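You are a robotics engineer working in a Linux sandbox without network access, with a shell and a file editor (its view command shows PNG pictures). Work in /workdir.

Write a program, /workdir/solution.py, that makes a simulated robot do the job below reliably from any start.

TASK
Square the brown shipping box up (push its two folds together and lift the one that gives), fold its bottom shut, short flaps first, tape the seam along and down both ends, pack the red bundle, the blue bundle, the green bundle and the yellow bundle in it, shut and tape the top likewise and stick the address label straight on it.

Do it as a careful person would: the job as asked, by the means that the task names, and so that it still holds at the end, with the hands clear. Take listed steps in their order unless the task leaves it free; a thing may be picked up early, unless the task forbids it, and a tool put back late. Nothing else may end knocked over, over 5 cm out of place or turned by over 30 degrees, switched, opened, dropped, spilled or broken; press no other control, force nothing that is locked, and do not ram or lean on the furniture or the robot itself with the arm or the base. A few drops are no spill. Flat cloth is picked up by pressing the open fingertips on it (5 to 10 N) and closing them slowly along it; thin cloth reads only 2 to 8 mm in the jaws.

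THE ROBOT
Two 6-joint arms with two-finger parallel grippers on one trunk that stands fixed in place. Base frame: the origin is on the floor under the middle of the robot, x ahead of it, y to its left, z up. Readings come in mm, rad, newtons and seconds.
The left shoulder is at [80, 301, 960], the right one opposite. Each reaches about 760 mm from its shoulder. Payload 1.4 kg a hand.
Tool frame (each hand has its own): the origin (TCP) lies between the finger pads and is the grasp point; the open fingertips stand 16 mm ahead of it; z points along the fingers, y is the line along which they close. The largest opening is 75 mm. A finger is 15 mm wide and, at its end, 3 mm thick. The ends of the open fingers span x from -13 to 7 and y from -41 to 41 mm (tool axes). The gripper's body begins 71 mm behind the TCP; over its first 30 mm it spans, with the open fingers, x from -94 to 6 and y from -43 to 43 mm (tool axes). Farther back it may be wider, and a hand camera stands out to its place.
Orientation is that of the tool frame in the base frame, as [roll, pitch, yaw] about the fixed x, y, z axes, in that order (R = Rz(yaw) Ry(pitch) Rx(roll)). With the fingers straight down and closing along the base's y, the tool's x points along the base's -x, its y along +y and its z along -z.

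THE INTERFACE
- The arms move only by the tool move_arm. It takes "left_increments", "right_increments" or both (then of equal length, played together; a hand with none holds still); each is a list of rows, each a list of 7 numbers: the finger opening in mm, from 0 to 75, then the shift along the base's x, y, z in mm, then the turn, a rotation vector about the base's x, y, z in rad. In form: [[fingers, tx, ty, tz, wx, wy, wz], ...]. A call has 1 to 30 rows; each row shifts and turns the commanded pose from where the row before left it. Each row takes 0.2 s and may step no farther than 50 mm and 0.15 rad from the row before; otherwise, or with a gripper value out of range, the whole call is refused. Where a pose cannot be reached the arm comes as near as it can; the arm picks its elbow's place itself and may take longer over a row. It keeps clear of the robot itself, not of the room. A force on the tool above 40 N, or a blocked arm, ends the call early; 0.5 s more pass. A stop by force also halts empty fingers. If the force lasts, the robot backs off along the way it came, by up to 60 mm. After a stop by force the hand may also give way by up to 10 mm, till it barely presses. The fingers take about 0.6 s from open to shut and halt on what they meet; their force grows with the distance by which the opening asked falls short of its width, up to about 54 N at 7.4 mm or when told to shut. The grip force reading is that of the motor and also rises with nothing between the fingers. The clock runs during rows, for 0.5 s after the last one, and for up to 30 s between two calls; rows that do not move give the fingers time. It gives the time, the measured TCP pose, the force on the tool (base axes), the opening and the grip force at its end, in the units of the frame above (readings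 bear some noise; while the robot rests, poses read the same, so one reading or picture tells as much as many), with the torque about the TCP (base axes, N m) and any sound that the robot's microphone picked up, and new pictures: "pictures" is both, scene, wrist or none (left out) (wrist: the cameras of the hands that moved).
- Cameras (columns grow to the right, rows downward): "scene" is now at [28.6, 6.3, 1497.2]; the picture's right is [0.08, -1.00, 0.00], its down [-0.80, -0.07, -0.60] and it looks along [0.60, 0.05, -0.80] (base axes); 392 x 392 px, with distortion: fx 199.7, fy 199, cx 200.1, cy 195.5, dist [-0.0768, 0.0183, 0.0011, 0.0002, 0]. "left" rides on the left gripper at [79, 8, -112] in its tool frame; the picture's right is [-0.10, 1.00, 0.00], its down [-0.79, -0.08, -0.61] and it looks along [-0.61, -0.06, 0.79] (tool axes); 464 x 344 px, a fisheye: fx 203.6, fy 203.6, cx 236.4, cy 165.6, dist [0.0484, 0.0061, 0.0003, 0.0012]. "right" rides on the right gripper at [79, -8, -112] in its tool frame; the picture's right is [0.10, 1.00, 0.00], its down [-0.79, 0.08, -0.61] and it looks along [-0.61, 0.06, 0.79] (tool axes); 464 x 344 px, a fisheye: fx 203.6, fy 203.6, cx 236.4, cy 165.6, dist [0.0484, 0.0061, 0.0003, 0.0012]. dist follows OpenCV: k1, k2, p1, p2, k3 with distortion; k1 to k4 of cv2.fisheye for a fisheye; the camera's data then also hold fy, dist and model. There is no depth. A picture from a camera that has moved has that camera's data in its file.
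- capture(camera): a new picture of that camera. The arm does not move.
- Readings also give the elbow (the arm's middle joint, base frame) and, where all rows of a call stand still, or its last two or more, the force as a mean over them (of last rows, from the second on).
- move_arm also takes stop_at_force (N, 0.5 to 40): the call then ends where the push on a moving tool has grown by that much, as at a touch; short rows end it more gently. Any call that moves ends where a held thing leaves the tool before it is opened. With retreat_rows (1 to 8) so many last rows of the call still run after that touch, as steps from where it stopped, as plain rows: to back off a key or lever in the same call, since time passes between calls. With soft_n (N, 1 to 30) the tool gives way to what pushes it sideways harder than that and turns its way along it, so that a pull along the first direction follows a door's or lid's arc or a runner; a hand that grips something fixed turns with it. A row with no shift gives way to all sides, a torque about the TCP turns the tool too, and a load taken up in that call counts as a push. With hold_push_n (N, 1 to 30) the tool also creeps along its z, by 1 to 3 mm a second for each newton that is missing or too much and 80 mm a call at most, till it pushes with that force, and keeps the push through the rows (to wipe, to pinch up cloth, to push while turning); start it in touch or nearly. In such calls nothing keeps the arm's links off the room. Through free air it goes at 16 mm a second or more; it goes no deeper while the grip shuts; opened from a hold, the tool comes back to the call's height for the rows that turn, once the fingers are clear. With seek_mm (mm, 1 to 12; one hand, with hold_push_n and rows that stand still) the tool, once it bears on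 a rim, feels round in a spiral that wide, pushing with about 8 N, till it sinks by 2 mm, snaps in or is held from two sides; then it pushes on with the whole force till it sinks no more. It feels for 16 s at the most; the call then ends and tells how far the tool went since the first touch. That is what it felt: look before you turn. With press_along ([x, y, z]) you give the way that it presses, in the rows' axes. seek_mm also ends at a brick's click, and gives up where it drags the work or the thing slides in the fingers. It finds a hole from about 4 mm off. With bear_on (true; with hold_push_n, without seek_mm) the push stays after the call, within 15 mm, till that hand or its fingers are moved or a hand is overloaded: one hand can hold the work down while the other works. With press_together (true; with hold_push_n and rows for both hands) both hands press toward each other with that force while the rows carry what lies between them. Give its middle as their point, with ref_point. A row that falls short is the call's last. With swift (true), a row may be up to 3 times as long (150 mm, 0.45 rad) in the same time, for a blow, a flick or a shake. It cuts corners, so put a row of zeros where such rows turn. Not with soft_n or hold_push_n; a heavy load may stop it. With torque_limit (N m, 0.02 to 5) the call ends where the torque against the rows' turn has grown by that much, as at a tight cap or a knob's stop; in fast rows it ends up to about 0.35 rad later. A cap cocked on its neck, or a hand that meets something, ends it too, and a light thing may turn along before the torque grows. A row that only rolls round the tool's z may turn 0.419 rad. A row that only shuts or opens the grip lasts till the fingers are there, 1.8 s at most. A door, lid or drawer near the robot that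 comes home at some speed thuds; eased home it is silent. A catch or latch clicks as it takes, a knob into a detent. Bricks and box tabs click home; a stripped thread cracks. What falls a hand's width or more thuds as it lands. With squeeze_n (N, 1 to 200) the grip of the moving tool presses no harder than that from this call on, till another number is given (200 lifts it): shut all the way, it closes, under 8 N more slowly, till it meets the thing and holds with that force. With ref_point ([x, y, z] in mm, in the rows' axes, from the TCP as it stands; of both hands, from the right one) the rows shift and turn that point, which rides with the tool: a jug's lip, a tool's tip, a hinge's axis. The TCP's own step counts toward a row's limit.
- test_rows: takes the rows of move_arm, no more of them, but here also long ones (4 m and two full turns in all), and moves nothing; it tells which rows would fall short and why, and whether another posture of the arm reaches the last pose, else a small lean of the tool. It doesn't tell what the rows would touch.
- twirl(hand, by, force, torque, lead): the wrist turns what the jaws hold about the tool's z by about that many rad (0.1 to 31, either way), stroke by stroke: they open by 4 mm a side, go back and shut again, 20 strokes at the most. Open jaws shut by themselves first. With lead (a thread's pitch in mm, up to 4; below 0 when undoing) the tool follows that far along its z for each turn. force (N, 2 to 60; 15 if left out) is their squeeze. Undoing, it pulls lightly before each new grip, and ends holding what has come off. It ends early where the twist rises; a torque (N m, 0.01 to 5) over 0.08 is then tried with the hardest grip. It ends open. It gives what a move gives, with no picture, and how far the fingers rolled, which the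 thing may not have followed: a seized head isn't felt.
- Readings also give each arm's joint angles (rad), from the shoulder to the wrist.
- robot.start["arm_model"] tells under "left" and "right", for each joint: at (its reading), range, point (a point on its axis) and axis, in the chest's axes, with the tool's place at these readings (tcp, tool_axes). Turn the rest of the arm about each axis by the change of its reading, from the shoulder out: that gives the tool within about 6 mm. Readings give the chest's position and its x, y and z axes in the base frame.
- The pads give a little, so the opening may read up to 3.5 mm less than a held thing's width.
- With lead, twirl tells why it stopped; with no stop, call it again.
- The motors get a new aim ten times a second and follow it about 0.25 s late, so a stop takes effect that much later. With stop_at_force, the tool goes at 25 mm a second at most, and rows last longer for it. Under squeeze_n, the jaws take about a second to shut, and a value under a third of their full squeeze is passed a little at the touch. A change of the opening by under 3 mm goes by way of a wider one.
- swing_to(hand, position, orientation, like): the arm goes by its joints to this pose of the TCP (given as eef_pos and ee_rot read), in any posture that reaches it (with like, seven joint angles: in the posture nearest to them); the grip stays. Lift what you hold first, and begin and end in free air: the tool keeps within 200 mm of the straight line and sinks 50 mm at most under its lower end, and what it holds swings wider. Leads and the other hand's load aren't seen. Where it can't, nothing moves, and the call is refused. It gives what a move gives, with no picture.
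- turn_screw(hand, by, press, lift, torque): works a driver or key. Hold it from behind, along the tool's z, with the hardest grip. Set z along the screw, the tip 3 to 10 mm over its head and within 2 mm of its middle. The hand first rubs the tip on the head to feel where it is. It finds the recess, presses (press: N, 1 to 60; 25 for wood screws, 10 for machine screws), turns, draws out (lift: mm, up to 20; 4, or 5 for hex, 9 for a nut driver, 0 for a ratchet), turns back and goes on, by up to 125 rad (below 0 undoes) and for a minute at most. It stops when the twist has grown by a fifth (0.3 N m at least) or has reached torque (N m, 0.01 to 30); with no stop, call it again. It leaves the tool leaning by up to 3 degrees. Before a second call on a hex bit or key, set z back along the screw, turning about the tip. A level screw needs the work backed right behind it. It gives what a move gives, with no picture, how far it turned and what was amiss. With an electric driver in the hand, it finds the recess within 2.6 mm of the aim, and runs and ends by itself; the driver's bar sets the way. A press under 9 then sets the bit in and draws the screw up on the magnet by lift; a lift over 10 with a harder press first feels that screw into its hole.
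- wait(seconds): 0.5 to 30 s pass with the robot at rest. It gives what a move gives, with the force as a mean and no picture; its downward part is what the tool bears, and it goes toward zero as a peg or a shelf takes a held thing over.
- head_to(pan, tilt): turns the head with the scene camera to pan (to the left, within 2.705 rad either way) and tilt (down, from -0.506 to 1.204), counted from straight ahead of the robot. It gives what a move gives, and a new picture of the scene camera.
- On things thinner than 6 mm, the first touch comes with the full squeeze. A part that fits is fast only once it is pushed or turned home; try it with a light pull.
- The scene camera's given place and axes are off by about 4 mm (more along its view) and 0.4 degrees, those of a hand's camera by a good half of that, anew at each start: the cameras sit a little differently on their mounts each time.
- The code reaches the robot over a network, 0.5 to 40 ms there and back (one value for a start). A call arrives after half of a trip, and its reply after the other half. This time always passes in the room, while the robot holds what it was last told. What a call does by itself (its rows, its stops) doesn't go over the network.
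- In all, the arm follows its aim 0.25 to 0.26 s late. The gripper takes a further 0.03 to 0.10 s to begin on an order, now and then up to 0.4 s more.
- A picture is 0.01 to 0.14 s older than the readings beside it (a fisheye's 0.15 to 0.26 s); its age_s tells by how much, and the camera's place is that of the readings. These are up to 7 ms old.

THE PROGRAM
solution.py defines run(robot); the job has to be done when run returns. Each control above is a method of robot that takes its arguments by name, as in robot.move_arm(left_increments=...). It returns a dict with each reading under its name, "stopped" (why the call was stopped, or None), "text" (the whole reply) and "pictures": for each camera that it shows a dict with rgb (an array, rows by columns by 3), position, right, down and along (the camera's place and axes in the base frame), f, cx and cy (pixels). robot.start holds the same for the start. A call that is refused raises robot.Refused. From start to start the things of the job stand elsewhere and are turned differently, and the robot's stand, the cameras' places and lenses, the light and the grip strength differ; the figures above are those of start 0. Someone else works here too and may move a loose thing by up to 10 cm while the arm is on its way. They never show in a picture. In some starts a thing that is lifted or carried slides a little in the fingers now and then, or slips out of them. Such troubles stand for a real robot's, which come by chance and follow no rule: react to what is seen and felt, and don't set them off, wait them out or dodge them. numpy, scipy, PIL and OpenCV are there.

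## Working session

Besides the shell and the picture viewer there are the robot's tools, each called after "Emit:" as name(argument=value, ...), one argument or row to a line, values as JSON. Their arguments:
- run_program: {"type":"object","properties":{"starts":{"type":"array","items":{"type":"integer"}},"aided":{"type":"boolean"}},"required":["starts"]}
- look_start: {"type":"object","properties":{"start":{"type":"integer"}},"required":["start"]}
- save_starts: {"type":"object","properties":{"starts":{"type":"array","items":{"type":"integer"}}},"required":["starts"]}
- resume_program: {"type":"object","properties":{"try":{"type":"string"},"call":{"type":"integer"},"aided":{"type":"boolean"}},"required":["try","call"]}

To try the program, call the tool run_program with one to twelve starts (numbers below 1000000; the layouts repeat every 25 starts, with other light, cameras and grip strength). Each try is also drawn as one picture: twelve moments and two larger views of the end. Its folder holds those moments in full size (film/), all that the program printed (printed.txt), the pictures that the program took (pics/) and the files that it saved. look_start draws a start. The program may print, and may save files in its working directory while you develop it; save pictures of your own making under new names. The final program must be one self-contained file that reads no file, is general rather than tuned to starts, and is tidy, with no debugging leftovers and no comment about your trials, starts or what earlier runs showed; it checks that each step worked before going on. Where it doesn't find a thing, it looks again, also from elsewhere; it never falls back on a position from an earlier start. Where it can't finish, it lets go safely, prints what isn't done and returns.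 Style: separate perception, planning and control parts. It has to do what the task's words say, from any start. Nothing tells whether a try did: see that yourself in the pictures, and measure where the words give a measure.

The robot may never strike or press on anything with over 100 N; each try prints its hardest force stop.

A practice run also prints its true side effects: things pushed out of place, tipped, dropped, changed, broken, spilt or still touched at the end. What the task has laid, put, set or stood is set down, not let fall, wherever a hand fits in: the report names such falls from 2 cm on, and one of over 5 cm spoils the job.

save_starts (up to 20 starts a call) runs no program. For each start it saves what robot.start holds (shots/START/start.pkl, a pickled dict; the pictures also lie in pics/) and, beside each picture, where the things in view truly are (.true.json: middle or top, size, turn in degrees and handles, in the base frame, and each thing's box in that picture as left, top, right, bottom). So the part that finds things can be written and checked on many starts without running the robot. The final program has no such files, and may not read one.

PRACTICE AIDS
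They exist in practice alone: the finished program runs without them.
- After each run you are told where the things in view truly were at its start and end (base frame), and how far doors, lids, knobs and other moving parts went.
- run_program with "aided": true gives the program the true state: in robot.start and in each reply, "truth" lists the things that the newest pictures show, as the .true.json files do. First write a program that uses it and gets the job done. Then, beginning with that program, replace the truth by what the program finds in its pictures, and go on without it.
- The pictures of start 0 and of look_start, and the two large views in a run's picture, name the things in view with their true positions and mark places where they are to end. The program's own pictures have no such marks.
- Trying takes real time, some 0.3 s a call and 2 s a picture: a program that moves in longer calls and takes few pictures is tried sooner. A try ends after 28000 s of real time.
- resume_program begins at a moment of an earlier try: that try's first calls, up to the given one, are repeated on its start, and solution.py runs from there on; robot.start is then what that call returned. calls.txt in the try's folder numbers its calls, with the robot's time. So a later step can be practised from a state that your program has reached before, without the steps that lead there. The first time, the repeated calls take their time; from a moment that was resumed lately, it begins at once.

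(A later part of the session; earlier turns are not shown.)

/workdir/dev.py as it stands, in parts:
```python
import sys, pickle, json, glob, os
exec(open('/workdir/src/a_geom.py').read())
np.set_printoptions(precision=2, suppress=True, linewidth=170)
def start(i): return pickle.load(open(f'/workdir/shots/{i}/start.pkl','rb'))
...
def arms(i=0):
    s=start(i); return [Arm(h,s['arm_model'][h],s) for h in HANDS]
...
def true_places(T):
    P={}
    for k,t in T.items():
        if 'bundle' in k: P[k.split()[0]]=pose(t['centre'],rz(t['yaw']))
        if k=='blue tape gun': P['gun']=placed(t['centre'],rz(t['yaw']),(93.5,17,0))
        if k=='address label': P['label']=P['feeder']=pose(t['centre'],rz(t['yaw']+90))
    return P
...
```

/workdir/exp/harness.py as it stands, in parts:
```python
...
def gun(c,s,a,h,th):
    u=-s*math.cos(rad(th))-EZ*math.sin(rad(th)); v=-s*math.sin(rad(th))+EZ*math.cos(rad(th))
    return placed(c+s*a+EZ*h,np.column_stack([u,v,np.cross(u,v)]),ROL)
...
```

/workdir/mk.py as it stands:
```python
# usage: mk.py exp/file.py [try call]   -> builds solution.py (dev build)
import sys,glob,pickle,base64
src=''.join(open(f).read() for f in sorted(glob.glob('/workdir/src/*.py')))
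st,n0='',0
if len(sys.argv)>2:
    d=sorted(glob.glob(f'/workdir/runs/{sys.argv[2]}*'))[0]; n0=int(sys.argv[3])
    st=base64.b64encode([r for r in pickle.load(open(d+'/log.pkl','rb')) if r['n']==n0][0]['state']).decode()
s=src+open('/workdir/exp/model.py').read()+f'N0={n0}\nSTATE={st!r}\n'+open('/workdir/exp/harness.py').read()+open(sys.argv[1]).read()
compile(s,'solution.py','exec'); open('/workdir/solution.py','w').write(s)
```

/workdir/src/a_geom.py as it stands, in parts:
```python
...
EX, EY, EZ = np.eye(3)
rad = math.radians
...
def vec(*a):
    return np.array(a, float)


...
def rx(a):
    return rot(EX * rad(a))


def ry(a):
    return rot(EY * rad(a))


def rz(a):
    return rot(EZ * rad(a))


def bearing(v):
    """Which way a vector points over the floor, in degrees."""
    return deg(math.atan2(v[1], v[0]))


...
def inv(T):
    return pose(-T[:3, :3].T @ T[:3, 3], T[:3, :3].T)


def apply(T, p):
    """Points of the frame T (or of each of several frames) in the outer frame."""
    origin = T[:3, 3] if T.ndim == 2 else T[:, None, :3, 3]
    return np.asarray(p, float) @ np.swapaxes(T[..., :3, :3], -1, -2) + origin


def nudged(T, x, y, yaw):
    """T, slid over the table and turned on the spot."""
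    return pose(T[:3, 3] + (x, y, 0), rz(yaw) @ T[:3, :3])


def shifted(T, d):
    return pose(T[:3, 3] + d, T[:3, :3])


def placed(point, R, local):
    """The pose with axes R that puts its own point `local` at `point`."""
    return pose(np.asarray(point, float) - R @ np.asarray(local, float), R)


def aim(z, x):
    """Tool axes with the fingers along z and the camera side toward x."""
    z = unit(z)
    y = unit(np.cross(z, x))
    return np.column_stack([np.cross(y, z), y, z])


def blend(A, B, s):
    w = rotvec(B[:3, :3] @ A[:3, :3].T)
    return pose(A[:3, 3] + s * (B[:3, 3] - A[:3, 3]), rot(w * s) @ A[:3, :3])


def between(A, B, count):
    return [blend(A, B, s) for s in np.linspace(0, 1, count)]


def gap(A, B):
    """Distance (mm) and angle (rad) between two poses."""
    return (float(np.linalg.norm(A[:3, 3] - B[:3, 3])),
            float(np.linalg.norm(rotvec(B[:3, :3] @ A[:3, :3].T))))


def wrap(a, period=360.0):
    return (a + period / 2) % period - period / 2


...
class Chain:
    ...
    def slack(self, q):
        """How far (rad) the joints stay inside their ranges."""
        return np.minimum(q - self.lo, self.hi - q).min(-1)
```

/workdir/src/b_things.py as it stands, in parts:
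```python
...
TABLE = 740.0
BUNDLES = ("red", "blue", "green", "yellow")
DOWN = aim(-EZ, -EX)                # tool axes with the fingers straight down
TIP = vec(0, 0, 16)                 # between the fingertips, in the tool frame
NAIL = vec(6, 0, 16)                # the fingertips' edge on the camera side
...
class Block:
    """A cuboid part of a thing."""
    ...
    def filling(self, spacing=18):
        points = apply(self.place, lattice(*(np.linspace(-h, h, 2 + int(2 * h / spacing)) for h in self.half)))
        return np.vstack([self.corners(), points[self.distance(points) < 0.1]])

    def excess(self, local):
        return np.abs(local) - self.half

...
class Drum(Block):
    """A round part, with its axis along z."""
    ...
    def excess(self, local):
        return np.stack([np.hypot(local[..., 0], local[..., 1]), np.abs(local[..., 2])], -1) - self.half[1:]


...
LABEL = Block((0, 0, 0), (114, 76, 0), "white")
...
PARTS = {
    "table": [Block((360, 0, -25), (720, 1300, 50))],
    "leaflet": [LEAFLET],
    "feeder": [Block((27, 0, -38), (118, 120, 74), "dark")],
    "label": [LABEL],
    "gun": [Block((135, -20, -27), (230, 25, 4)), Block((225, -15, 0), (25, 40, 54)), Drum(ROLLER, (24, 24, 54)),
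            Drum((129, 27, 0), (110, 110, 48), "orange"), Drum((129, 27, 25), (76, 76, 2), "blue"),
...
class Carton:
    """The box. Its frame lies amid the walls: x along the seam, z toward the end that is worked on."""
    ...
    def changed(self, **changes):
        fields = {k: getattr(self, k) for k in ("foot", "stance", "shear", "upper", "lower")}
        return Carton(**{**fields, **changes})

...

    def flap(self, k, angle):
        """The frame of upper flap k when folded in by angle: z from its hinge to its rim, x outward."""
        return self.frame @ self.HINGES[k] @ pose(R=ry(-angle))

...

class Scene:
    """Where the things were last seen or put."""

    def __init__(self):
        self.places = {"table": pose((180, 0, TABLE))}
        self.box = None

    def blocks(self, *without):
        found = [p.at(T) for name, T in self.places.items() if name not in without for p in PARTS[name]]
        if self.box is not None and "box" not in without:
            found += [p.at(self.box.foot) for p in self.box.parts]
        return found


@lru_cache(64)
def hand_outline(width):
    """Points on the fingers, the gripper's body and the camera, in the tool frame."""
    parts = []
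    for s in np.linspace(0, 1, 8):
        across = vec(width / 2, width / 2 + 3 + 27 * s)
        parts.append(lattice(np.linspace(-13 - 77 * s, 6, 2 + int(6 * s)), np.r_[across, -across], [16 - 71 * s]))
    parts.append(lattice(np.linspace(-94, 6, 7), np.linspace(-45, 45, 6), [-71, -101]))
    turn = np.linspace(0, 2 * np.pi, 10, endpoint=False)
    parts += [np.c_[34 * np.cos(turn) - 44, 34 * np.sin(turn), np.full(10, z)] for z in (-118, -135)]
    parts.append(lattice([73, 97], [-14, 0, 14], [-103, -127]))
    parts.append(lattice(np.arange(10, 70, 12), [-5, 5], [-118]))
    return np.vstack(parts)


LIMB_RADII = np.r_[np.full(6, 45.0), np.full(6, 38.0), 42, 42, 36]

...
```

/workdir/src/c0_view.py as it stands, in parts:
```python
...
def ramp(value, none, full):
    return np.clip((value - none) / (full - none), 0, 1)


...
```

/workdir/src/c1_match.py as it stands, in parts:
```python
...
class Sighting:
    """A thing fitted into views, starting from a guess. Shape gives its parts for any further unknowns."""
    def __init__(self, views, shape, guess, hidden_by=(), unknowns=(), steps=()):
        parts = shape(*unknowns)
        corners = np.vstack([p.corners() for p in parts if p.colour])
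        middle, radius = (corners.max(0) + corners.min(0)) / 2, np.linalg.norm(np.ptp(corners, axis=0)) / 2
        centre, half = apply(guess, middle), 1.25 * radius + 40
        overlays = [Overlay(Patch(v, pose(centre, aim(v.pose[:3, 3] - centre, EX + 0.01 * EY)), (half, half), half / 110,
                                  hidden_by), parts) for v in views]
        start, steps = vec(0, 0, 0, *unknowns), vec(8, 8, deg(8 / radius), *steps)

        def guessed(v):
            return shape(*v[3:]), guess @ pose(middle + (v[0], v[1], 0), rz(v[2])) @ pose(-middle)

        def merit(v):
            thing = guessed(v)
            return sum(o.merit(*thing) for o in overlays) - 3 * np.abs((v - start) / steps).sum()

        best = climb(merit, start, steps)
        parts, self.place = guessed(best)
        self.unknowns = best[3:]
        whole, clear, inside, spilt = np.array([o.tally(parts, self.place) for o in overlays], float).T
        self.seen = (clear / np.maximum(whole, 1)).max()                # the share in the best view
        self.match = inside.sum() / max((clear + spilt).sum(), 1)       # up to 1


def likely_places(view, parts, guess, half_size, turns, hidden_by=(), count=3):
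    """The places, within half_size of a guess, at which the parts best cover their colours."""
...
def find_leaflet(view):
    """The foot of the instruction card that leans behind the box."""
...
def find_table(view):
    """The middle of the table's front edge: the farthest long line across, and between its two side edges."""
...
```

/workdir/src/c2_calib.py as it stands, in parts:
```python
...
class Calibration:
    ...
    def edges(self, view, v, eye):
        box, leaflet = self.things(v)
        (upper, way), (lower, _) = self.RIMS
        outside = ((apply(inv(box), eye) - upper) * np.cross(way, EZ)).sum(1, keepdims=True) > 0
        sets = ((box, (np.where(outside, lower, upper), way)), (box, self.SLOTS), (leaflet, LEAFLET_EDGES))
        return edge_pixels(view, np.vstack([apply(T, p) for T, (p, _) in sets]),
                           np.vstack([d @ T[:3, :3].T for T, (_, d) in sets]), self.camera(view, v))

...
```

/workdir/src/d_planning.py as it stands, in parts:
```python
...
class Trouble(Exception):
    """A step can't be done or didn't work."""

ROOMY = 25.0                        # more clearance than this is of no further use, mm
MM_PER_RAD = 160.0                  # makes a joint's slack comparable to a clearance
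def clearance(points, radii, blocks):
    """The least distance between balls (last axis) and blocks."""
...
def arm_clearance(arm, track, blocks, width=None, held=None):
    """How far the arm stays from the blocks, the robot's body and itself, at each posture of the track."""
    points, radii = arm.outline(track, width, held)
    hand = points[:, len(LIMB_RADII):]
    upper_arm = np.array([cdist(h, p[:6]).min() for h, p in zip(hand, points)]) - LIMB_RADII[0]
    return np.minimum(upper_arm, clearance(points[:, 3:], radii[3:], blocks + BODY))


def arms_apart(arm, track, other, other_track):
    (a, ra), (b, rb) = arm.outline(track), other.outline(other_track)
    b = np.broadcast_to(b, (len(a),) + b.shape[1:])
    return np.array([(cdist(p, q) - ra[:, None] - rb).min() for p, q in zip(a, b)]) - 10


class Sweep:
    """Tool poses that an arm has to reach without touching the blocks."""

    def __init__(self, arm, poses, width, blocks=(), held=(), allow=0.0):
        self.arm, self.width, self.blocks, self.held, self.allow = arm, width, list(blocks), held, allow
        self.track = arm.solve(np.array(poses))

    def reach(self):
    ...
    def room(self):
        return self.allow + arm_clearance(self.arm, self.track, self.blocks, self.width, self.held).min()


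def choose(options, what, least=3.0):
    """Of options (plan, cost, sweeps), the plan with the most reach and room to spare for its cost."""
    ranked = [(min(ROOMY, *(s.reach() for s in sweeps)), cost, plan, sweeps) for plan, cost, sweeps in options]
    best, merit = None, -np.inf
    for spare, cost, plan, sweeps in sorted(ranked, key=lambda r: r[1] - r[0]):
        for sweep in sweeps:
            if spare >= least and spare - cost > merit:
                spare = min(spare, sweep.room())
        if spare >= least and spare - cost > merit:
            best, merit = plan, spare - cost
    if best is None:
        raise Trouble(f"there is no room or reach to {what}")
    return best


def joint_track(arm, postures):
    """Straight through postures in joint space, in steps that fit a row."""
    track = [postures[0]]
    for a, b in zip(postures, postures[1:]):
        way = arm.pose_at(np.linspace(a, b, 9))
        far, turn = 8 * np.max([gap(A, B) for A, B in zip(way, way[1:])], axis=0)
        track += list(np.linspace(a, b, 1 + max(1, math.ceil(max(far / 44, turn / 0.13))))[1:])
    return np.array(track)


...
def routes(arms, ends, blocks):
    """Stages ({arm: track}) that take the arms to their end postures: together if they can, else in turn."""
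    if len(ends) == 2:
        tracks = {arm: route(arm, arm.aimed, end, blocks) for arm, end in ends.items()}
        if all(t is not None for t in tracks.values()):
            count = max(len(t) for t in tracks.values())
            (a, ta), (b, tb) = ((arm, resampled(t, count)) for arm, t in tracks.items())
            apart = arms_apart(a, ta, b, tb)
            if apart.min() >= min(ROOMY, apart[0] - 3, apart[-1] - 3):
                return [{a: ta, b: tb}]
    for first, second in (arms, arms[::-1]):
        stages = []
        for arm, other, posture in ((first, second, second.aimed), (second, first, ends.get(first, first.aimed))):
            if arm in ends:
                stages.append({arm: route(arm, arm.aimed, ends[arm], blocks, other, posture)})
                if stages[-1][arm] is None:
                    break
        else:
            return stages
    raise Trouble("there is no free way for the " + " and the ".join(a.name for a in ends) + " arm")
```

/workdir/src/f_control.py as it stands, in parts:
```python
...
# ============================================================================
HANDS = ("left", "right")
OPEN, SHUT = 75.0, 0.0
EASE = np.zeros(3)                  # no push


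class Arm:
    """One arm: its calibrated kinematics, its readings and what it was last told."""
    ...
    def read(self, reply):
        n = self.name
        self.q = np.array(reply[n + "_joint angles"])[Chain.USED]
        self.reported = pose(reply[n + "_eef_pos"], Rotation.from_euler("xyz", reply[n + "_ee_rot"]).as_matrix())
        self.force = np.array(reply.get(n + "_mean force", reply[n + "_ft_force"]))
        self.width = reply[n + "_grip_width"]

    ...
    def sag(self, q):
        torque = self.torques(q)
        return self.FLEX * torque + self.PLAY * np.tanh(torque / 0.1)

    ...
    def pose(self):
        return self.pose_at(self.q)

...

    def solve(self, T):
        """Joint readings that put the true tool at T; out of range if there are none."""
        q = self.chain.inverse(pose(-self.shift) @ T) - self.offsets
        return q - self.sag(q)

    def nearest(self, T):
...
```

```bash
cd /workdir && cat > src/c3_eyes.py <<'E'
# ============================================================================
# Perception: keeping the scene up to date
# ============================================================================
class Eyes:
    """Finds the things in views and notes them in the scene."""
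    # where on the table a thing is sought: height of its frame, middle and half size of the region, turns
    REGIONS = {"box": ((260, 0, 0), (400, 520), range(-45, 46, 5)),
               "gun": ((300, -300, 29), (380, 420), range(0, 360, 10)),
               "feeder": ((280, -380, 75), (340, 340), range(-60, 61, 10)),
               **{colour: ((300, 230, 17), (340, 460), range(0, 360, 15)) for colour in BUNDLES}}
    SURE = {"box": 0.7, "gun": 0.45, "feeder": 0.6, **{colour: 0.38 for colour in BUNDLES}}

    def __init__(self, scene):
        self.scene = scene

    def survey(self, view):
        """Find the furniture, in a view that the arms keep out of."""
        self.scene.places.update(table=find_table(view), leaflet=find_leaflet(view))

    def find(self, name, views):
        """Fit a thing where it is thought to be, else search for it. Tells whether it was found."""
        scene = self.scene
        parts, others = scene.parts(name), scene.blocks(name, "table")
        middle, half, turns = self.REGIONS[name]
        around = scene.places["table"] @ pose(middle)
        sightings = []
        if scene.knows(name):
            sightings.append(Sighting(views, lambda: parts, scene.frame(name), others))
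            if name == "box":
                around, half = scene.frame(name), (380, 380)
        if not (sightings and sightings[0].worth > self.SURE[name] + 0.12):
            guesses = [place for view in views for place in likely_places(view, parts, around, half, turns, others)]
            sightings += [Sighting(views, lambda: parts, guess, others) for guess in guesses]
        best = max(sightings, key=lambda s: s.worth)
        if best.worth > self.SURE[name]:
            scene.put(name, best.place)
        return best.worth > self.SURE[name]

    def shear(self, views, guesses):
        """Fit the box with the angle between its walls left open, from the best of some guessed boxes."""
        def fit(box):
            return Sighting(views, lambda a: box.changed(shear=a).parts, box.foot, others, [box.shear], [4])

        others = self.scene.blocks("box", "table")
        best = max(map(fit, guesses), key=lambda s: s.worth)
        self.scene.box = guesses[0].changed(foot=best.place, shear=best.unknowns[0])
        return self.scene.box.shear


E
python3 - <<'E'
s=open('src/c1_match.py').read()
s=s.replace('''        self.seen = (clear / np.maximum(whole, 1)).max()                # the share in the best view
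        self.match = inside.sum() / max((clear + spilt).sum(), 1)       # up to 1
''','''        in_view = ramp((clear / np.maximum(whole, 1)).max(), 0.05, 0.35)
        self.worth = in_view * inside.sum() / max((clear + spilt).sum(), 1)     # 1 for a perfect match
''')
open('src/c1_match.py','w').write(s)
s=open('src/b_things.py').read()
a=s.index('class Scene'); b=s.index('@lru_cache(64)')
s=s[:a]+'''class Scene:
    """Where the things were last seen or put."""

    def __init__(self):
        self.places = {"table": pose((200, 0, TABLE + 85))}     # till it is seen: the table with all that is on it
        self.box = None

    def knows(self, name):
        return self.box is not None if name == "box" else name in self.places

    def frame(self, name):
        return self.box.foot if name == "box" else self.places[name]

    def parts(self, name):
        return (self.box or FLAT_BOX).parts if name == "box" else PARTS[name]

    def put(self, name, place):
        if name == "box":
            self.box = (self.box or FLAT_BOX).changed(foot=place)
        else:
            self.places[name] = place

    def only(self, *names):
        return [p.at(self.frame(name)) for name in names if self.knows(name) for p in self.parts(name)]

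    def blocks(self, *without):
        return self.only(*(name for name in (*self.places, "box") if name not in without))


'''+s[b:]
s=s.replace('''class Scene:''','''FLAT_BOX = Carton(pose(), Carton.LYING, Carton.FLAT)


class Scene:''')
s=s.replace('''    "feeder": [Block((27, 0, -38), (118, 120, 74), "dark")],
    "label": [LABEL],
''','''    "feeder": [Block((27, 0, -38), (118, 120, 74), "dark"), LABEL],
''')
s=s.replace('''    def flap(self, k, angle):''','''    def raised(self, shear):
        """The lying box at another shear, with the wall that it lies on where it is."""
        slide = 85 * (math.cos(rad(self.shear)) - math.cos(rad(shear)))
        return self.changed(foot=self.foot @ pose(EY * slide), shear=shear)

    def flap(self, k, angle):''')
open('src/b_things.py','w').write(s)
s=open('src/d_planning.py').read()
a=s.index('def choose'); b=s.index('def joint_track')
s=s[:a]+'''def best_few(options, count, least=3.0):
    """Of options (plan, cost, sweeps), those with the most reach and room to spare for their cost: (merit, plan)."""
    reached = [(min(ROOMY, *(s.reach() for s in sweeps)), cost, plan, sweeps) for plan, cost, sweeps in options]
    best, bar = [], -np.inf
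    for spare, cost, plan, sweeps in sorted(reached, key=lambda r: r[1] - r[0]):
        for sweep in sweeps:
            if spare >= least and spare - cost > bar:
                spare = min(spare, sweep.room())
        if spare >= least and spare - cost > bar:
            best = sorted(best + [(spare - cost, plan)], key=lambda b: -b[0])[:count]
            bar = best[-1][0] if len(best) == count else bar
    return best


def choose(options, what):
    for _, plan in best_few(options, 1):
        return plan
    raise NoRoom(f"there is no room or reach to {what}")


'''+s[b:]
s=s.replace('''ROOMY = 25.0 ''','''class NoRoom(Trouble):
    """No plan was found; nothing has moved."""


ROOMY = 25.0 ''')
s=s.replace('''    if len(ends) == 2:
        tracks''','''    left, right = (ends.get(arm, arm.aimed)[None] for arm in arms)
    if arms_apart(arms[0], left, arms[1], right)[0] < 0:
        raise NoRoom("the arms would meet")
    if len(ends) == 2:
        tracks''').replace('raise Trouble("there is no free way','raise NoRoom("there is no free way')
s=s.replace('''        self.arm, self.width, self.blocks, self.held, self.allow = arm, width, list(blocks), held, allow
        self.track = arm.solve(np.array(poses))
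''','''        self.arm, self.width, self.blocks, self.held, self.allow = arm, width, list(blocks), held, allow
        self.track = arm.solve(np.array(poses), rough=True)
''')
open('src/d_planning.py','w').write(s)
s=open('src/f_control.py').read()
s=s.replace('''    def solve(self, T):''','''    def solve(self, T, rough=False):''').replace('''        return q - self.sag(q)
''','''        return q if rough else q - self.sag(q)
''').replace('''HANDS = ("left", "right")
OPEN, SHUT = 75.0, 0.0
EASE = np.zeros(3)                  # no push


''','')
open('src/f_control.py','w').write(s)
s=open('src/b_things.py').read()
s=s.replace('''DOWN = aim(''','''HANDS = ("left", "right")
OPEN, SHUT = 75.0, 0.0              # of the jaws
EASE = np.zeros(3)                  # no push
DOWN = aim(''',1)
open('src/b_things.py','w').write(s)
s=open('dev.py').read().replace("P['label']=P['feeder']=","P['feeder']="); open('dev.py','w').write(s)
E
cat > src/e0_handling.py <<'E'
# ============================================================================
# Planning: moving things about on the table
# ============================================================================
class Touch:
    """A hand on a thing: its pose in the thing's frame, its opening, and its way off in the thing's axes."""

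    def __init__(self, arm, local, width, away=None):
        self.arm, self.local, self.width = arm, local, width
        self.away = 45 * EZ - 30 * local[:3, 2] if away is None else vec(*away)

    def at(self, frame, off=0.0):
        return frame @ shifted(self.local, off * self.away)

    def way_in(self, frame):
        return [self.at(frame, off) for off in (1, 0.6, 0.3, 0)]


class Plan:
    """The hands on a thing, and the frames through which they take it."""

    def __init__(self, touches, way=(), result=None):
        self.touches, self.way, self.result = list(touches), list(way), result
        self.arms = [t.arm for t in self.touches]


def footprint(parts, margin=0.0):
    return np.vstack([type(p)(p.place, 2 * p.half + (0, 2 * margin, 0)).filling(30) for p in parts if p.half[2]])


class TablePlanner:
    """Chooses grasps, and places for the flat box, the bundles and the tape gun."""
    FIXED = ("leaflet", "feeder")
    TAPING_GRASP = pose((40, 0, -6), ry(-10) @ rz(180) @ DOWN)      # the only way round that reaches the box's ends

    def __init__(self, left, right, scene):
        self.left, self.right, self.scene = left, right, scene

    @property
    def station(self):
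        """Where the box is worked on."""
        return vec(np.clip(self.scene.places["table"][0, 3] + 135, 435, 485), 25, TABLE)

    def sweeps(self, arm, poses, width, *without, held=()):
        """The poses against the things, and against the table, which the hand may come closer to."""
        return [Sweep(arm, poses, width, self.scene.only("table"), allow=1.0, gain=4.0),
                Sweep(arm, poses, width, self.scene.blocks("table", *without), held)]

    def room_at(self, points, places, blocks):
        """For each place of a thing, how far its points stay from the blocks and inside the table's edges."""
        points = apply(np.array(places), points)
        top = self.scene.only("table")[0]
        inside = -top.excess(apply(inv(top.place), points))[..., :2].max((1, 2))
        return np.minimum(inside + 5, clearance(points, 0, blocks))

    def in_the_way(self, name, zone):
        return clearance(apply(self.scene.frame(name), footprint(PARTS[name])), 0, zone) < 0

    def grasps(self, name, pitches=(15, 30, 42, 50)):
        """The best ways to take a bundle or the gun where it lies: (merit, touch)."""
        def option(arm, local, width, cost):
            touch = Touch(arm, local, width)
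            return touch, cost, self.sweeps(arm, touch.way_in(self.scene.frame(name)), width, name)

        if name == "gun":
            options = [option(self.right, pose((u, 0, -4), ry(-pitch) @ DOWN), width, 0.05 * (pitch - u - width))
                       for pitch, u, width in product(pitches, (30, 10), (55, 42))]
        else:
            options = [option(self.left, pose(R=rz(turn)) @ placed((u, 0, -8), ry(-pitch) @ DOWN, NAIL), width,
                              -0.1 * u - 0.5 * (width - 72))
                       for turn, pitch, u, width in product((0, 180), pitches, (0, -25, -45), (72, 60))]
        return best_few(options, 8)

    def taping_grasp(self):
        return Touch(self.right, self.TAPING_GRASP, 55)

    def take_gun(self):
        touch = self.taping_grasp()
        sweeps = self.sweeps(self.right, touch.way_in(self.scene.frame("gun")), touch.width, "gun")
        return choose([(Plan([touch]), 0, sweeps)], "take the tape gun")

    def free_places(self, name, zone):
        """Places outside the zone, each with a cost that is low if the thing can be taken there for its use."""
        arm, height = (self.right, 29) if name == "gun" else (self.left, 17)
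        radii, turns = ((range(230, 561, 30), (-100, -85, -70, -35, 0, 35, 70, 85, 100)) if name == "gun" else
                        (range(270, 511, 30), (-30, 0, 30, 150, 180, 210)))
        places = [pose((*arm.chain.base[:2], TABLE + height), rz(way)) @ pose(EX * radius, rz(turn))
                  for radius in radii for way in np.arange(-70, 70, 1600 / radius) for turn in turns]
        things = self.scene.blocks(name, "table")
        room = np.minimum(self.room_at(footprint(PARTS[name]), places, things) - 8,
                          self.room_at(footprint(PARTS[name]), places, zone))
        if name == "gun":
            ways = np.array([self.taping_grasp().way_in(place) for place in places])
            spare = MM_PER_RAD * arm.chain.slack(arm.solve(ways, rough=True)).min(1)
            spare = np.minimum(spare, clearance(apply(ways[:, -1], hand_outline(55)), 0, things))
        else:
            spare = clearance(apply(np.array(places), footprint(PARTS[name], 18)), 0, things)
        costs = 12 * ramp(spare, 22, 8) + 20 * (spare < 8) + 6 * ramp(room, 20, 6)
        return [(place, cost) for place, cost, free in zip(places, costs, room > 6) if free]

    def setting_down(self, name, touch, place):
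        return self.sweeps(touch.arm, touch.way_in(place), min(touch.width, 62), name)

    def move(self, name, places, grasps=None):
        """Take a thing to one of the places (with their costs)."""
        now = self.scene.frame(name)
        places = sorted(((place, cost + 0.01 * gap(now, place)[0]) for place, cost in places), key=lambda p: p[1])
        return choose(((Plan([touch], [place]), cost - merit, self.setting_down(name, touch, place))
                       for merit, touch in grasps or self.grasps(name) for place, cost in places[:250]),
                      f"move the {NAMES[name]}")

    def rake(self, name, zone):
        """Press on a bundle that can't be grasped where it lies, and draw it nearer and into line with the arm."""
        arm, now = self.left, self.scene.frame(name)
        things, out = self.scene.blocks(name, "table"), bearing(now[:3, 3] - arm.chain.base)
        ends = [nudged(now, *(rz(out + way) @ EX * -far)[:2], turn)
                for way, far, turn in product(range(-90, 91, 15), (40, 80, 120, 170), (-50, -25, 0, 25, 50))]
        ways = [between(now, end, 5) for end in ends]
        rooms = [self.room_at(footprint(PARTS[name]), way, things) for way in ways]
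        options = []
        for way, room in zip(ways, rooms):
            if room[1:].min() > min(room[0] - 1, 8):
                reach = way[-1][:3, 3] - arm.chain.base
                askew = abs(wrap(bearing(way[-1][:3, 0]) - bearing(reach), 180))
                beside = self.room_at(footprint(PARTS[name], 18), way[-1:], things + zone)[0]
                cost = 0.15 * max(0, math.hypot(*reach[:2]) + 2 * askew - 570) + 12 * ramp(beside, 15, -15)
                for pitch, u in product((30, 45, 55), (-35, 0, 35)):
                    touch = Touch(arm, placed((u, 0, 17), now[:3, :3].T @ rz(out) @ ry(-pitch) @ DOWN, NAIL), 24)
                    poses = [touch.at(now, 1), *(touch.at(frame) for frame in way)]
                    options.append((Plan([touch], way[1:]), cost + abs(u) / 12 + 0.02 * gap(now, way[-1])[0],
                                    self.sweeps(arm, poses, touch.width, name)))
        return choose(options, f"draw the {NAMES[name]} nearer")


E
cat > src/e1_box.py <<'E'
# ============================================================================
# Planning: squaring and turning the box
# ============================================================================
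FOLD_STOP = placed((-20, 207, -1), rx(-40) @ DOWN, TIP)     # the shut left hand at the flat box's left fold
FOLD_FINGER = vec(0, -OPEN / 2, 16)                         # the right hand's fingertip behind the right fold


def fold_lift(shear, up=0.0):
    """The open right hand astride the right fold, in the flat box's frame, when the box is raised to that shear."""
    c, s = math.cos(rad(shear)), math.sin(rad(shear))
    point = (np.interp(shear, (30, 90), (-20, -8)), -35 - 170 * c - 4 * s,
             up + 170 * s - np.interp(shear, (14, 40), (5, 13)))
    return placed(point, ry(-np.interp(shear, (30, 90), (0, 30))) @ rx(13) @ DOWN, FOLD_FINGER)


class BoxPlanner(TablePlanner):
    """Adds what is done to the box as a whole."""

    def squaring(self):
        return Plan([Touch(self.left, shifted(FOLD_STOP, EY * 10), SHUT, (0, 5, 60)),
                     Touch(self.right, shifted(fold_lift(Carton.FLAT), EY * -10), OPEN, (0, 0, 70))])

    def squaring_place(self):
        """Where the flat box is best squared up."""
        now, fixed = self.scene.box.foot, self.scene.only(*self.FIXED)
        nearest = max(440, self.scene.places["table"][0, 3] + 100)
        options = []
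        for x, y, yaw in product((0, 20, 40), range(-80, 101, 20), (0, 8)):
            foot = pose((nearest + x, y, TABLE), rz(yaw))
            room = clearance(apply(np.array(between(now, foot, 6)), footprint(FLAT_BOX.parts)), 0, fixed)
            if room[1:].min() > min(room[0] - 1, 10):
                options.append((foot, 0.02 * gap(now, foot)[0] + 0.03 * (x + abs(y + 20)) + 0.3 * yaw, [
                    Sweep(self.left, [foot @ FOLD_STOP], SHUT, fixed),
                    Sweep(self.right, [foot @ fold_lift(a) for a in (2, 30, 60, 90, 115, 138)], OPEN, fixed)]))
        return choose(options, "square the box up")

    def work_zone(self):
        """The part of the table that the box and the hands need once it is square."""
        return [Drum(self.station, (350, 350, 200)), Block(self.station + (20, 0, 0), (180, 480, 200))]

    def squaring_zone(self, foot):
        flat = [Block(frame, (290, 425, 200)) for frame in between(self.scene.box.foot, foot, 5)[1:]]
        return flat + [Block(foot @ pose((-15, 265, 0)), (220, 120, 200)), Block(foot @ pose((0, -235, 0)), (180, 60, 200))]

    def slide(self, foot):
        """Both hands press on the flat box and draw it to a place."""
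        now = self.scene.box.foot
        way = between(now, foot, 5)

        def options(arm):
            for x, y, pitch, turn in product((0, -35), (110, 150), (20, 35, 48), (0, -25 * arm.side)):
                point = (x, y * arm.side, 11 - 3 * arm.side * y / 205)
                touch = Touch(arm, placed(point, rz(turn) @ ry(-pitch) @ DOWN, NAIL), 40)
                poses = [touch.at(now, 1), *(touch.at(frame) for frame in way), touch.at(foot, 1)]
                yield touch, 0.05 * (pitch + abs(x)), self.sweeps(arm, poses, touch.width, "box")

        return Plan([choose(options(arm), "slide the flat box") for arm in (self.left, self.right)], way[1:])

    def turn(self, angle, feet):
        """Both hands squeeze the box between them, tip it away from the robot by the angle, and set it on a foot."""
        box = self.scene.box
        half = np.abs(box.stance[1]) @ (box.LENGTH, box.WIDTH, 0) / 2
        own = inv(box.frame) @ box.foot
        middle = apply(inv(own), (0, 0, -18 if box.upper == box.SHUT else 0))
        options = []
        for foot, cost in feet:
            shares = np.linspace(0, 1, 9)
            boxes = [box.changed(foot=blend(box.foot, foot, s), stance=ry(angle * s) @ box.stance) for s in shares]
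            way = [shifted(b.frame @ own, EZ * 8 * (0 < s < 1) * (angle > 0)) for b, s in zip(boxes, shares)]
            best = [best_few(self.squeezes(arm, middle + EY * half * arm.side, way), 1) for arm in (self.left, self.right)]
            room = clearance(apply(np.array(way[1:]), footprint(box.parts)), 0, self.scene.blocks("box", "table")).min()
            if all(best) and room > 3:
                (a, left), (b, right) = best[0][0], best[1][0]
                options.append((min(a, b, room) - cost, Plan([left, right], way[1:], boxes[-1].settled())))
        if not options:
            raise NoRoom("there is no room or reach to turn the box")
        return max(options, key=lambda o: o[0])[1]

    def squeezes(self, arm, point, way):
        for slant, pitch in product((30, 40, 50), (4, 14, 24, 34, 60)):
            fingers = (math.sin(rad(slant)), -arm.side * math.cos(rad(slant)), 0)
            touch = Touch(arm, placed(point, ry(pitch) @ aim(fingers, -EX), NAIL), 60, (0, 35 * arm.side, 0))
            poses = [touch.at(way[0], 1), *(touch.at(frame) for frame in way), touch.at(way[-1], 1)]
            yield touch, 0.1 * (abs(slant - 40) + abs(pitch - 24)), [
                *self.sweeps(arm, poses, touch.width, "box"),
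                Sweep(arm, poses[1:2], touch.width, self.scene.only("box"), allow=ROOMY)]


E
python3 - <<'E'
s=open('/workdir/src/b_things.py').read()
s=s.replace('''    def flap(self, k, angle):''','''    def settled(self):
        """The same box; if it stands on an end, described from the end that is up."""
        if abs(self.stance[2, 2]) < 0.9:
            return self
        foot = self.foot @ pose(R=rz(wrap(bearing(self.stance[:, 0]) + 45, 180) - 45))
        ends = (self.shear, self.upper, self.lower) if self.stance[2, 2] > 0 else (180 - self.shear, self.lower, self.upper)
        return Carton(foot, np.eye(3), *ends)

    def flap(self, k, angle):''').replace('''HANDS = (''','''NAMES = {"box": "box", "gun": "tape gun", "feeder": "label feeder", **{c: c + " bundle" for c in BUNDLES}}
HANDS = (''',1)
open('/workdir/src/b_things.py','w').write(s)
s=open('/workdir/src/d_planning.py').read()
s=s.replace('''held=(), allow=0.0):
        self.arm, self.width, self.blocks, self.held, self.allow = arm, width, list(blocks), held, allow
''','''held=(), allow=0.0, gain=1.0):
        self.arm, self.width, self.blocks, self.held = arm, width, list(blocks), held
        self.allow, self.gain = allow, gain     # for blocks that have to be approached closely
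''').replace('return self.allow + arm_clearance(self.arm, self.track, self.blocks, self.width, self.held).min()','return self.gain * (self.allow + arm_clearance(self.arm, self.track, self.blocks, self.width, self.held).min())')
open('/workdir/src/d_planning.py','w').write(s)
E
```

```text
(no output)
```

```bash
cd /workdir && python3 - <<'E'
exec(open('/workdir/ed.py').read())
sub('./dev.py',"S.put('box',foot); return S","S.put('box',foot); S.places.setdefault('gun',pose((450,-330,769),rz(8))); return S","import sys, pickle, json, glob, os\n","import sys, pickle, json, glob, os\nos.environ['OMP_NUM_THREADS']=os.environ['OPENBLAS_NUM_THREADS']='1'\n")
E
SHOW=1 python3 fake.py 0 1 2 3 4 5 6 7 8 9 10 11 12 13 14 2>&1 | tail -18
```

```text
1/0 ok p:gun d:box t=95 cpu=7
0/0 ok p:gun p:red d:box t=111 cpu=9
3/0 ok p:gun d:box t=95 cpu=7
2/0 ok p:gun p:blu p:gre d:box t=127 cpu=10
4/0 FAIL standing the box bottom up: there is no room or reach to turn the box @approach68<tip92<stand_up88 p:gun d:box t=80 cpu=7
5/0 ok p:gun p:gre d:box t=110 cpu=9
7/0 ok p:gun d:box t=91 cpu=7
6/0 ok p:gun p:red p:yel d:box t=129 cpu=11
9/0 ok p:gun d:box t=95 cpu=8
8/0 ok p:gun p:red p:gre d:box t=130 cpu=11
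11/0 ok p:red d:gre d:box t=108 cpu=3
10/0 FAIL standing the box bottom up: there is no room or reach to turn the box @approach68<tip92<stand_up88 p:gun d:box t=77 cpu=7
13/0 ok p:gun d:box t=94 cpu=7
12/0 FAIL standing the box bottom up: there is no room or reach to turn the box @approach68<tip92<stand_up88 p:gun p:red p:gre d:box t=115 cpu=10
14/0 ok p:gun d:box t=94 cpu=6
```

View /workdir/tmp/a.png

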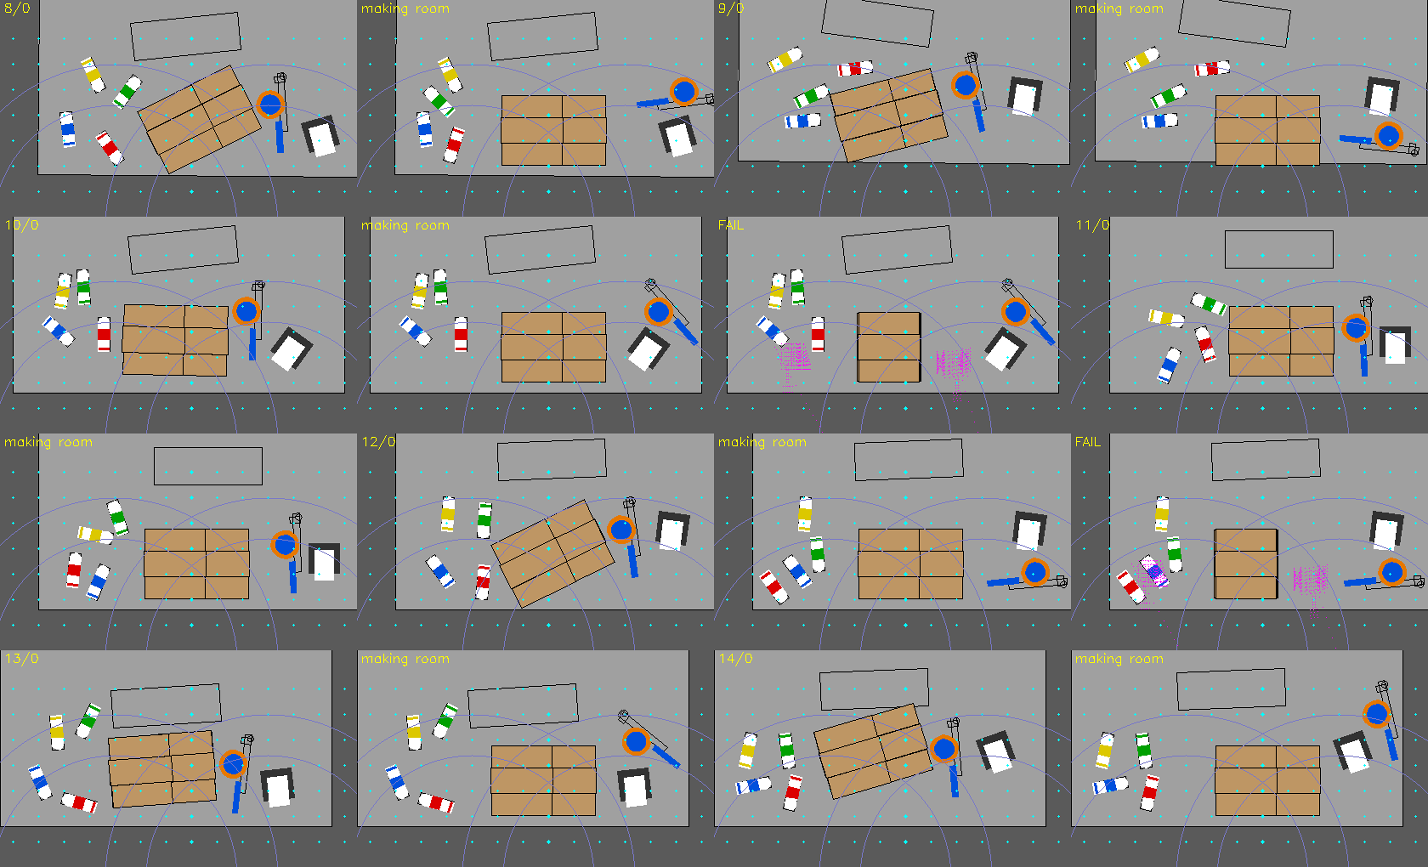

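```bash
cd /workdir
cat > tmp/t3.py <<'E'
exec(open('/workdir/dev.py').read())
L,R=arms(); print(np.degrees(L.chain.lo),np.degrees(L.chain.hi))
for x,y,z,pitches in((440,125,829,(0,10,20,30)),(440,185,829,(0,10,20,30)),(440,63,829,(0,10,20,30)),(435,124,877,(100,110,120,130)),(485,124,877,(100,110,120,130))):
  for slant in(30,40,50):
    o=[]
    for p in pitches:
        T=placed((x,y,z),ry(p)@aim((math.sin(rad(slant)),-math.cos(rad(slant)),0),-EX),NAIL); q=L.solve(T); m=np.minimum(q-L.chain.lo,L.chain.hi-q)
        o.append(f'p{p}: j{m.argmin()+1} {m.min()*160:.0f} c{arm_clearance(L,q[None],[],60,())[0]:.0f}')
    print(x,y,z,slant,*o)
E
python3 tmp/t3.py; python3 mk.py exp/j.py
```

```text
[-148.    -88.     19.48  -88.      2.   -118.  ] [173. 118. 175.  88. 178. 118.]
440 125 829 30 p0: j4 -43 c75 p10: j4 -5 c75 p20: j4 36 c75 p30: j5 74 c75
440 125 829 40 p0: j4 -64 c75 p10: j4 -24 c75 p20: j4 20 c75 p30: j4 67 c75
440 125 829 50 p0: j4 -83 c52 p10: j4 -42 c54 p20: j4 6 c66 p30: j4 59 c75
440 185 829 30 p0: j4 -39 c75 p10: j4 17 c75 p20: j5 48 c75 p30: j5 52 c75
440 185 829 40 p0: j4 -60 c75 p10: j4 -9 c75 p20: j4 46 c75 p30: j5 81 c75
440 185 829 50 p0: j4 -82 c52 p10: j4 -33 c55 p20: j4 23 c70 p30: j4 82 c75
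440 63 829 30 p0: j4 -41 c75 p10: j4 -11 c75 p20: j4 21 c75 p30: j4 55 c75
440 63 829 40 p0: j4 -59 c75 p10: j4 -26 c75 p20: j4 12 c75 p30: j4 52 c75
440 63 829 50 p0: j4 -75 c55 p10: j4 -38 c57 p20: j4 5 c67 p30: j4 52 c75
435 124 877 30 p100: j5 78 c75 p110: j4 72 c75 p120: j4 39 c75 p130: j4 7 c75
435 124 877 40 p100: j6 76 c75 p110: j4 61 c75 p120: j4 26 c75 p130: j4 -9 c75
435 124 877 50 p100: j6 67 c75 p110: j4 49 c75 p120: j4 11 c75 p130: j4 -27 c75
485 124 877 30 p100: j5 78 c75 p110: j4 46 c75 p120: j4 9 c75 p130: j4 -28 c75
485 124 877 40 p100: j4 74 c75 p110: j4 34 c75 p120: j4 -8 c75 p130: j4 -54 c75
485 124 877 50 p100: j4 64 c75 p110: j4 20 c75 p120: j4 -29 c75 p130: j4 -121 c59
```

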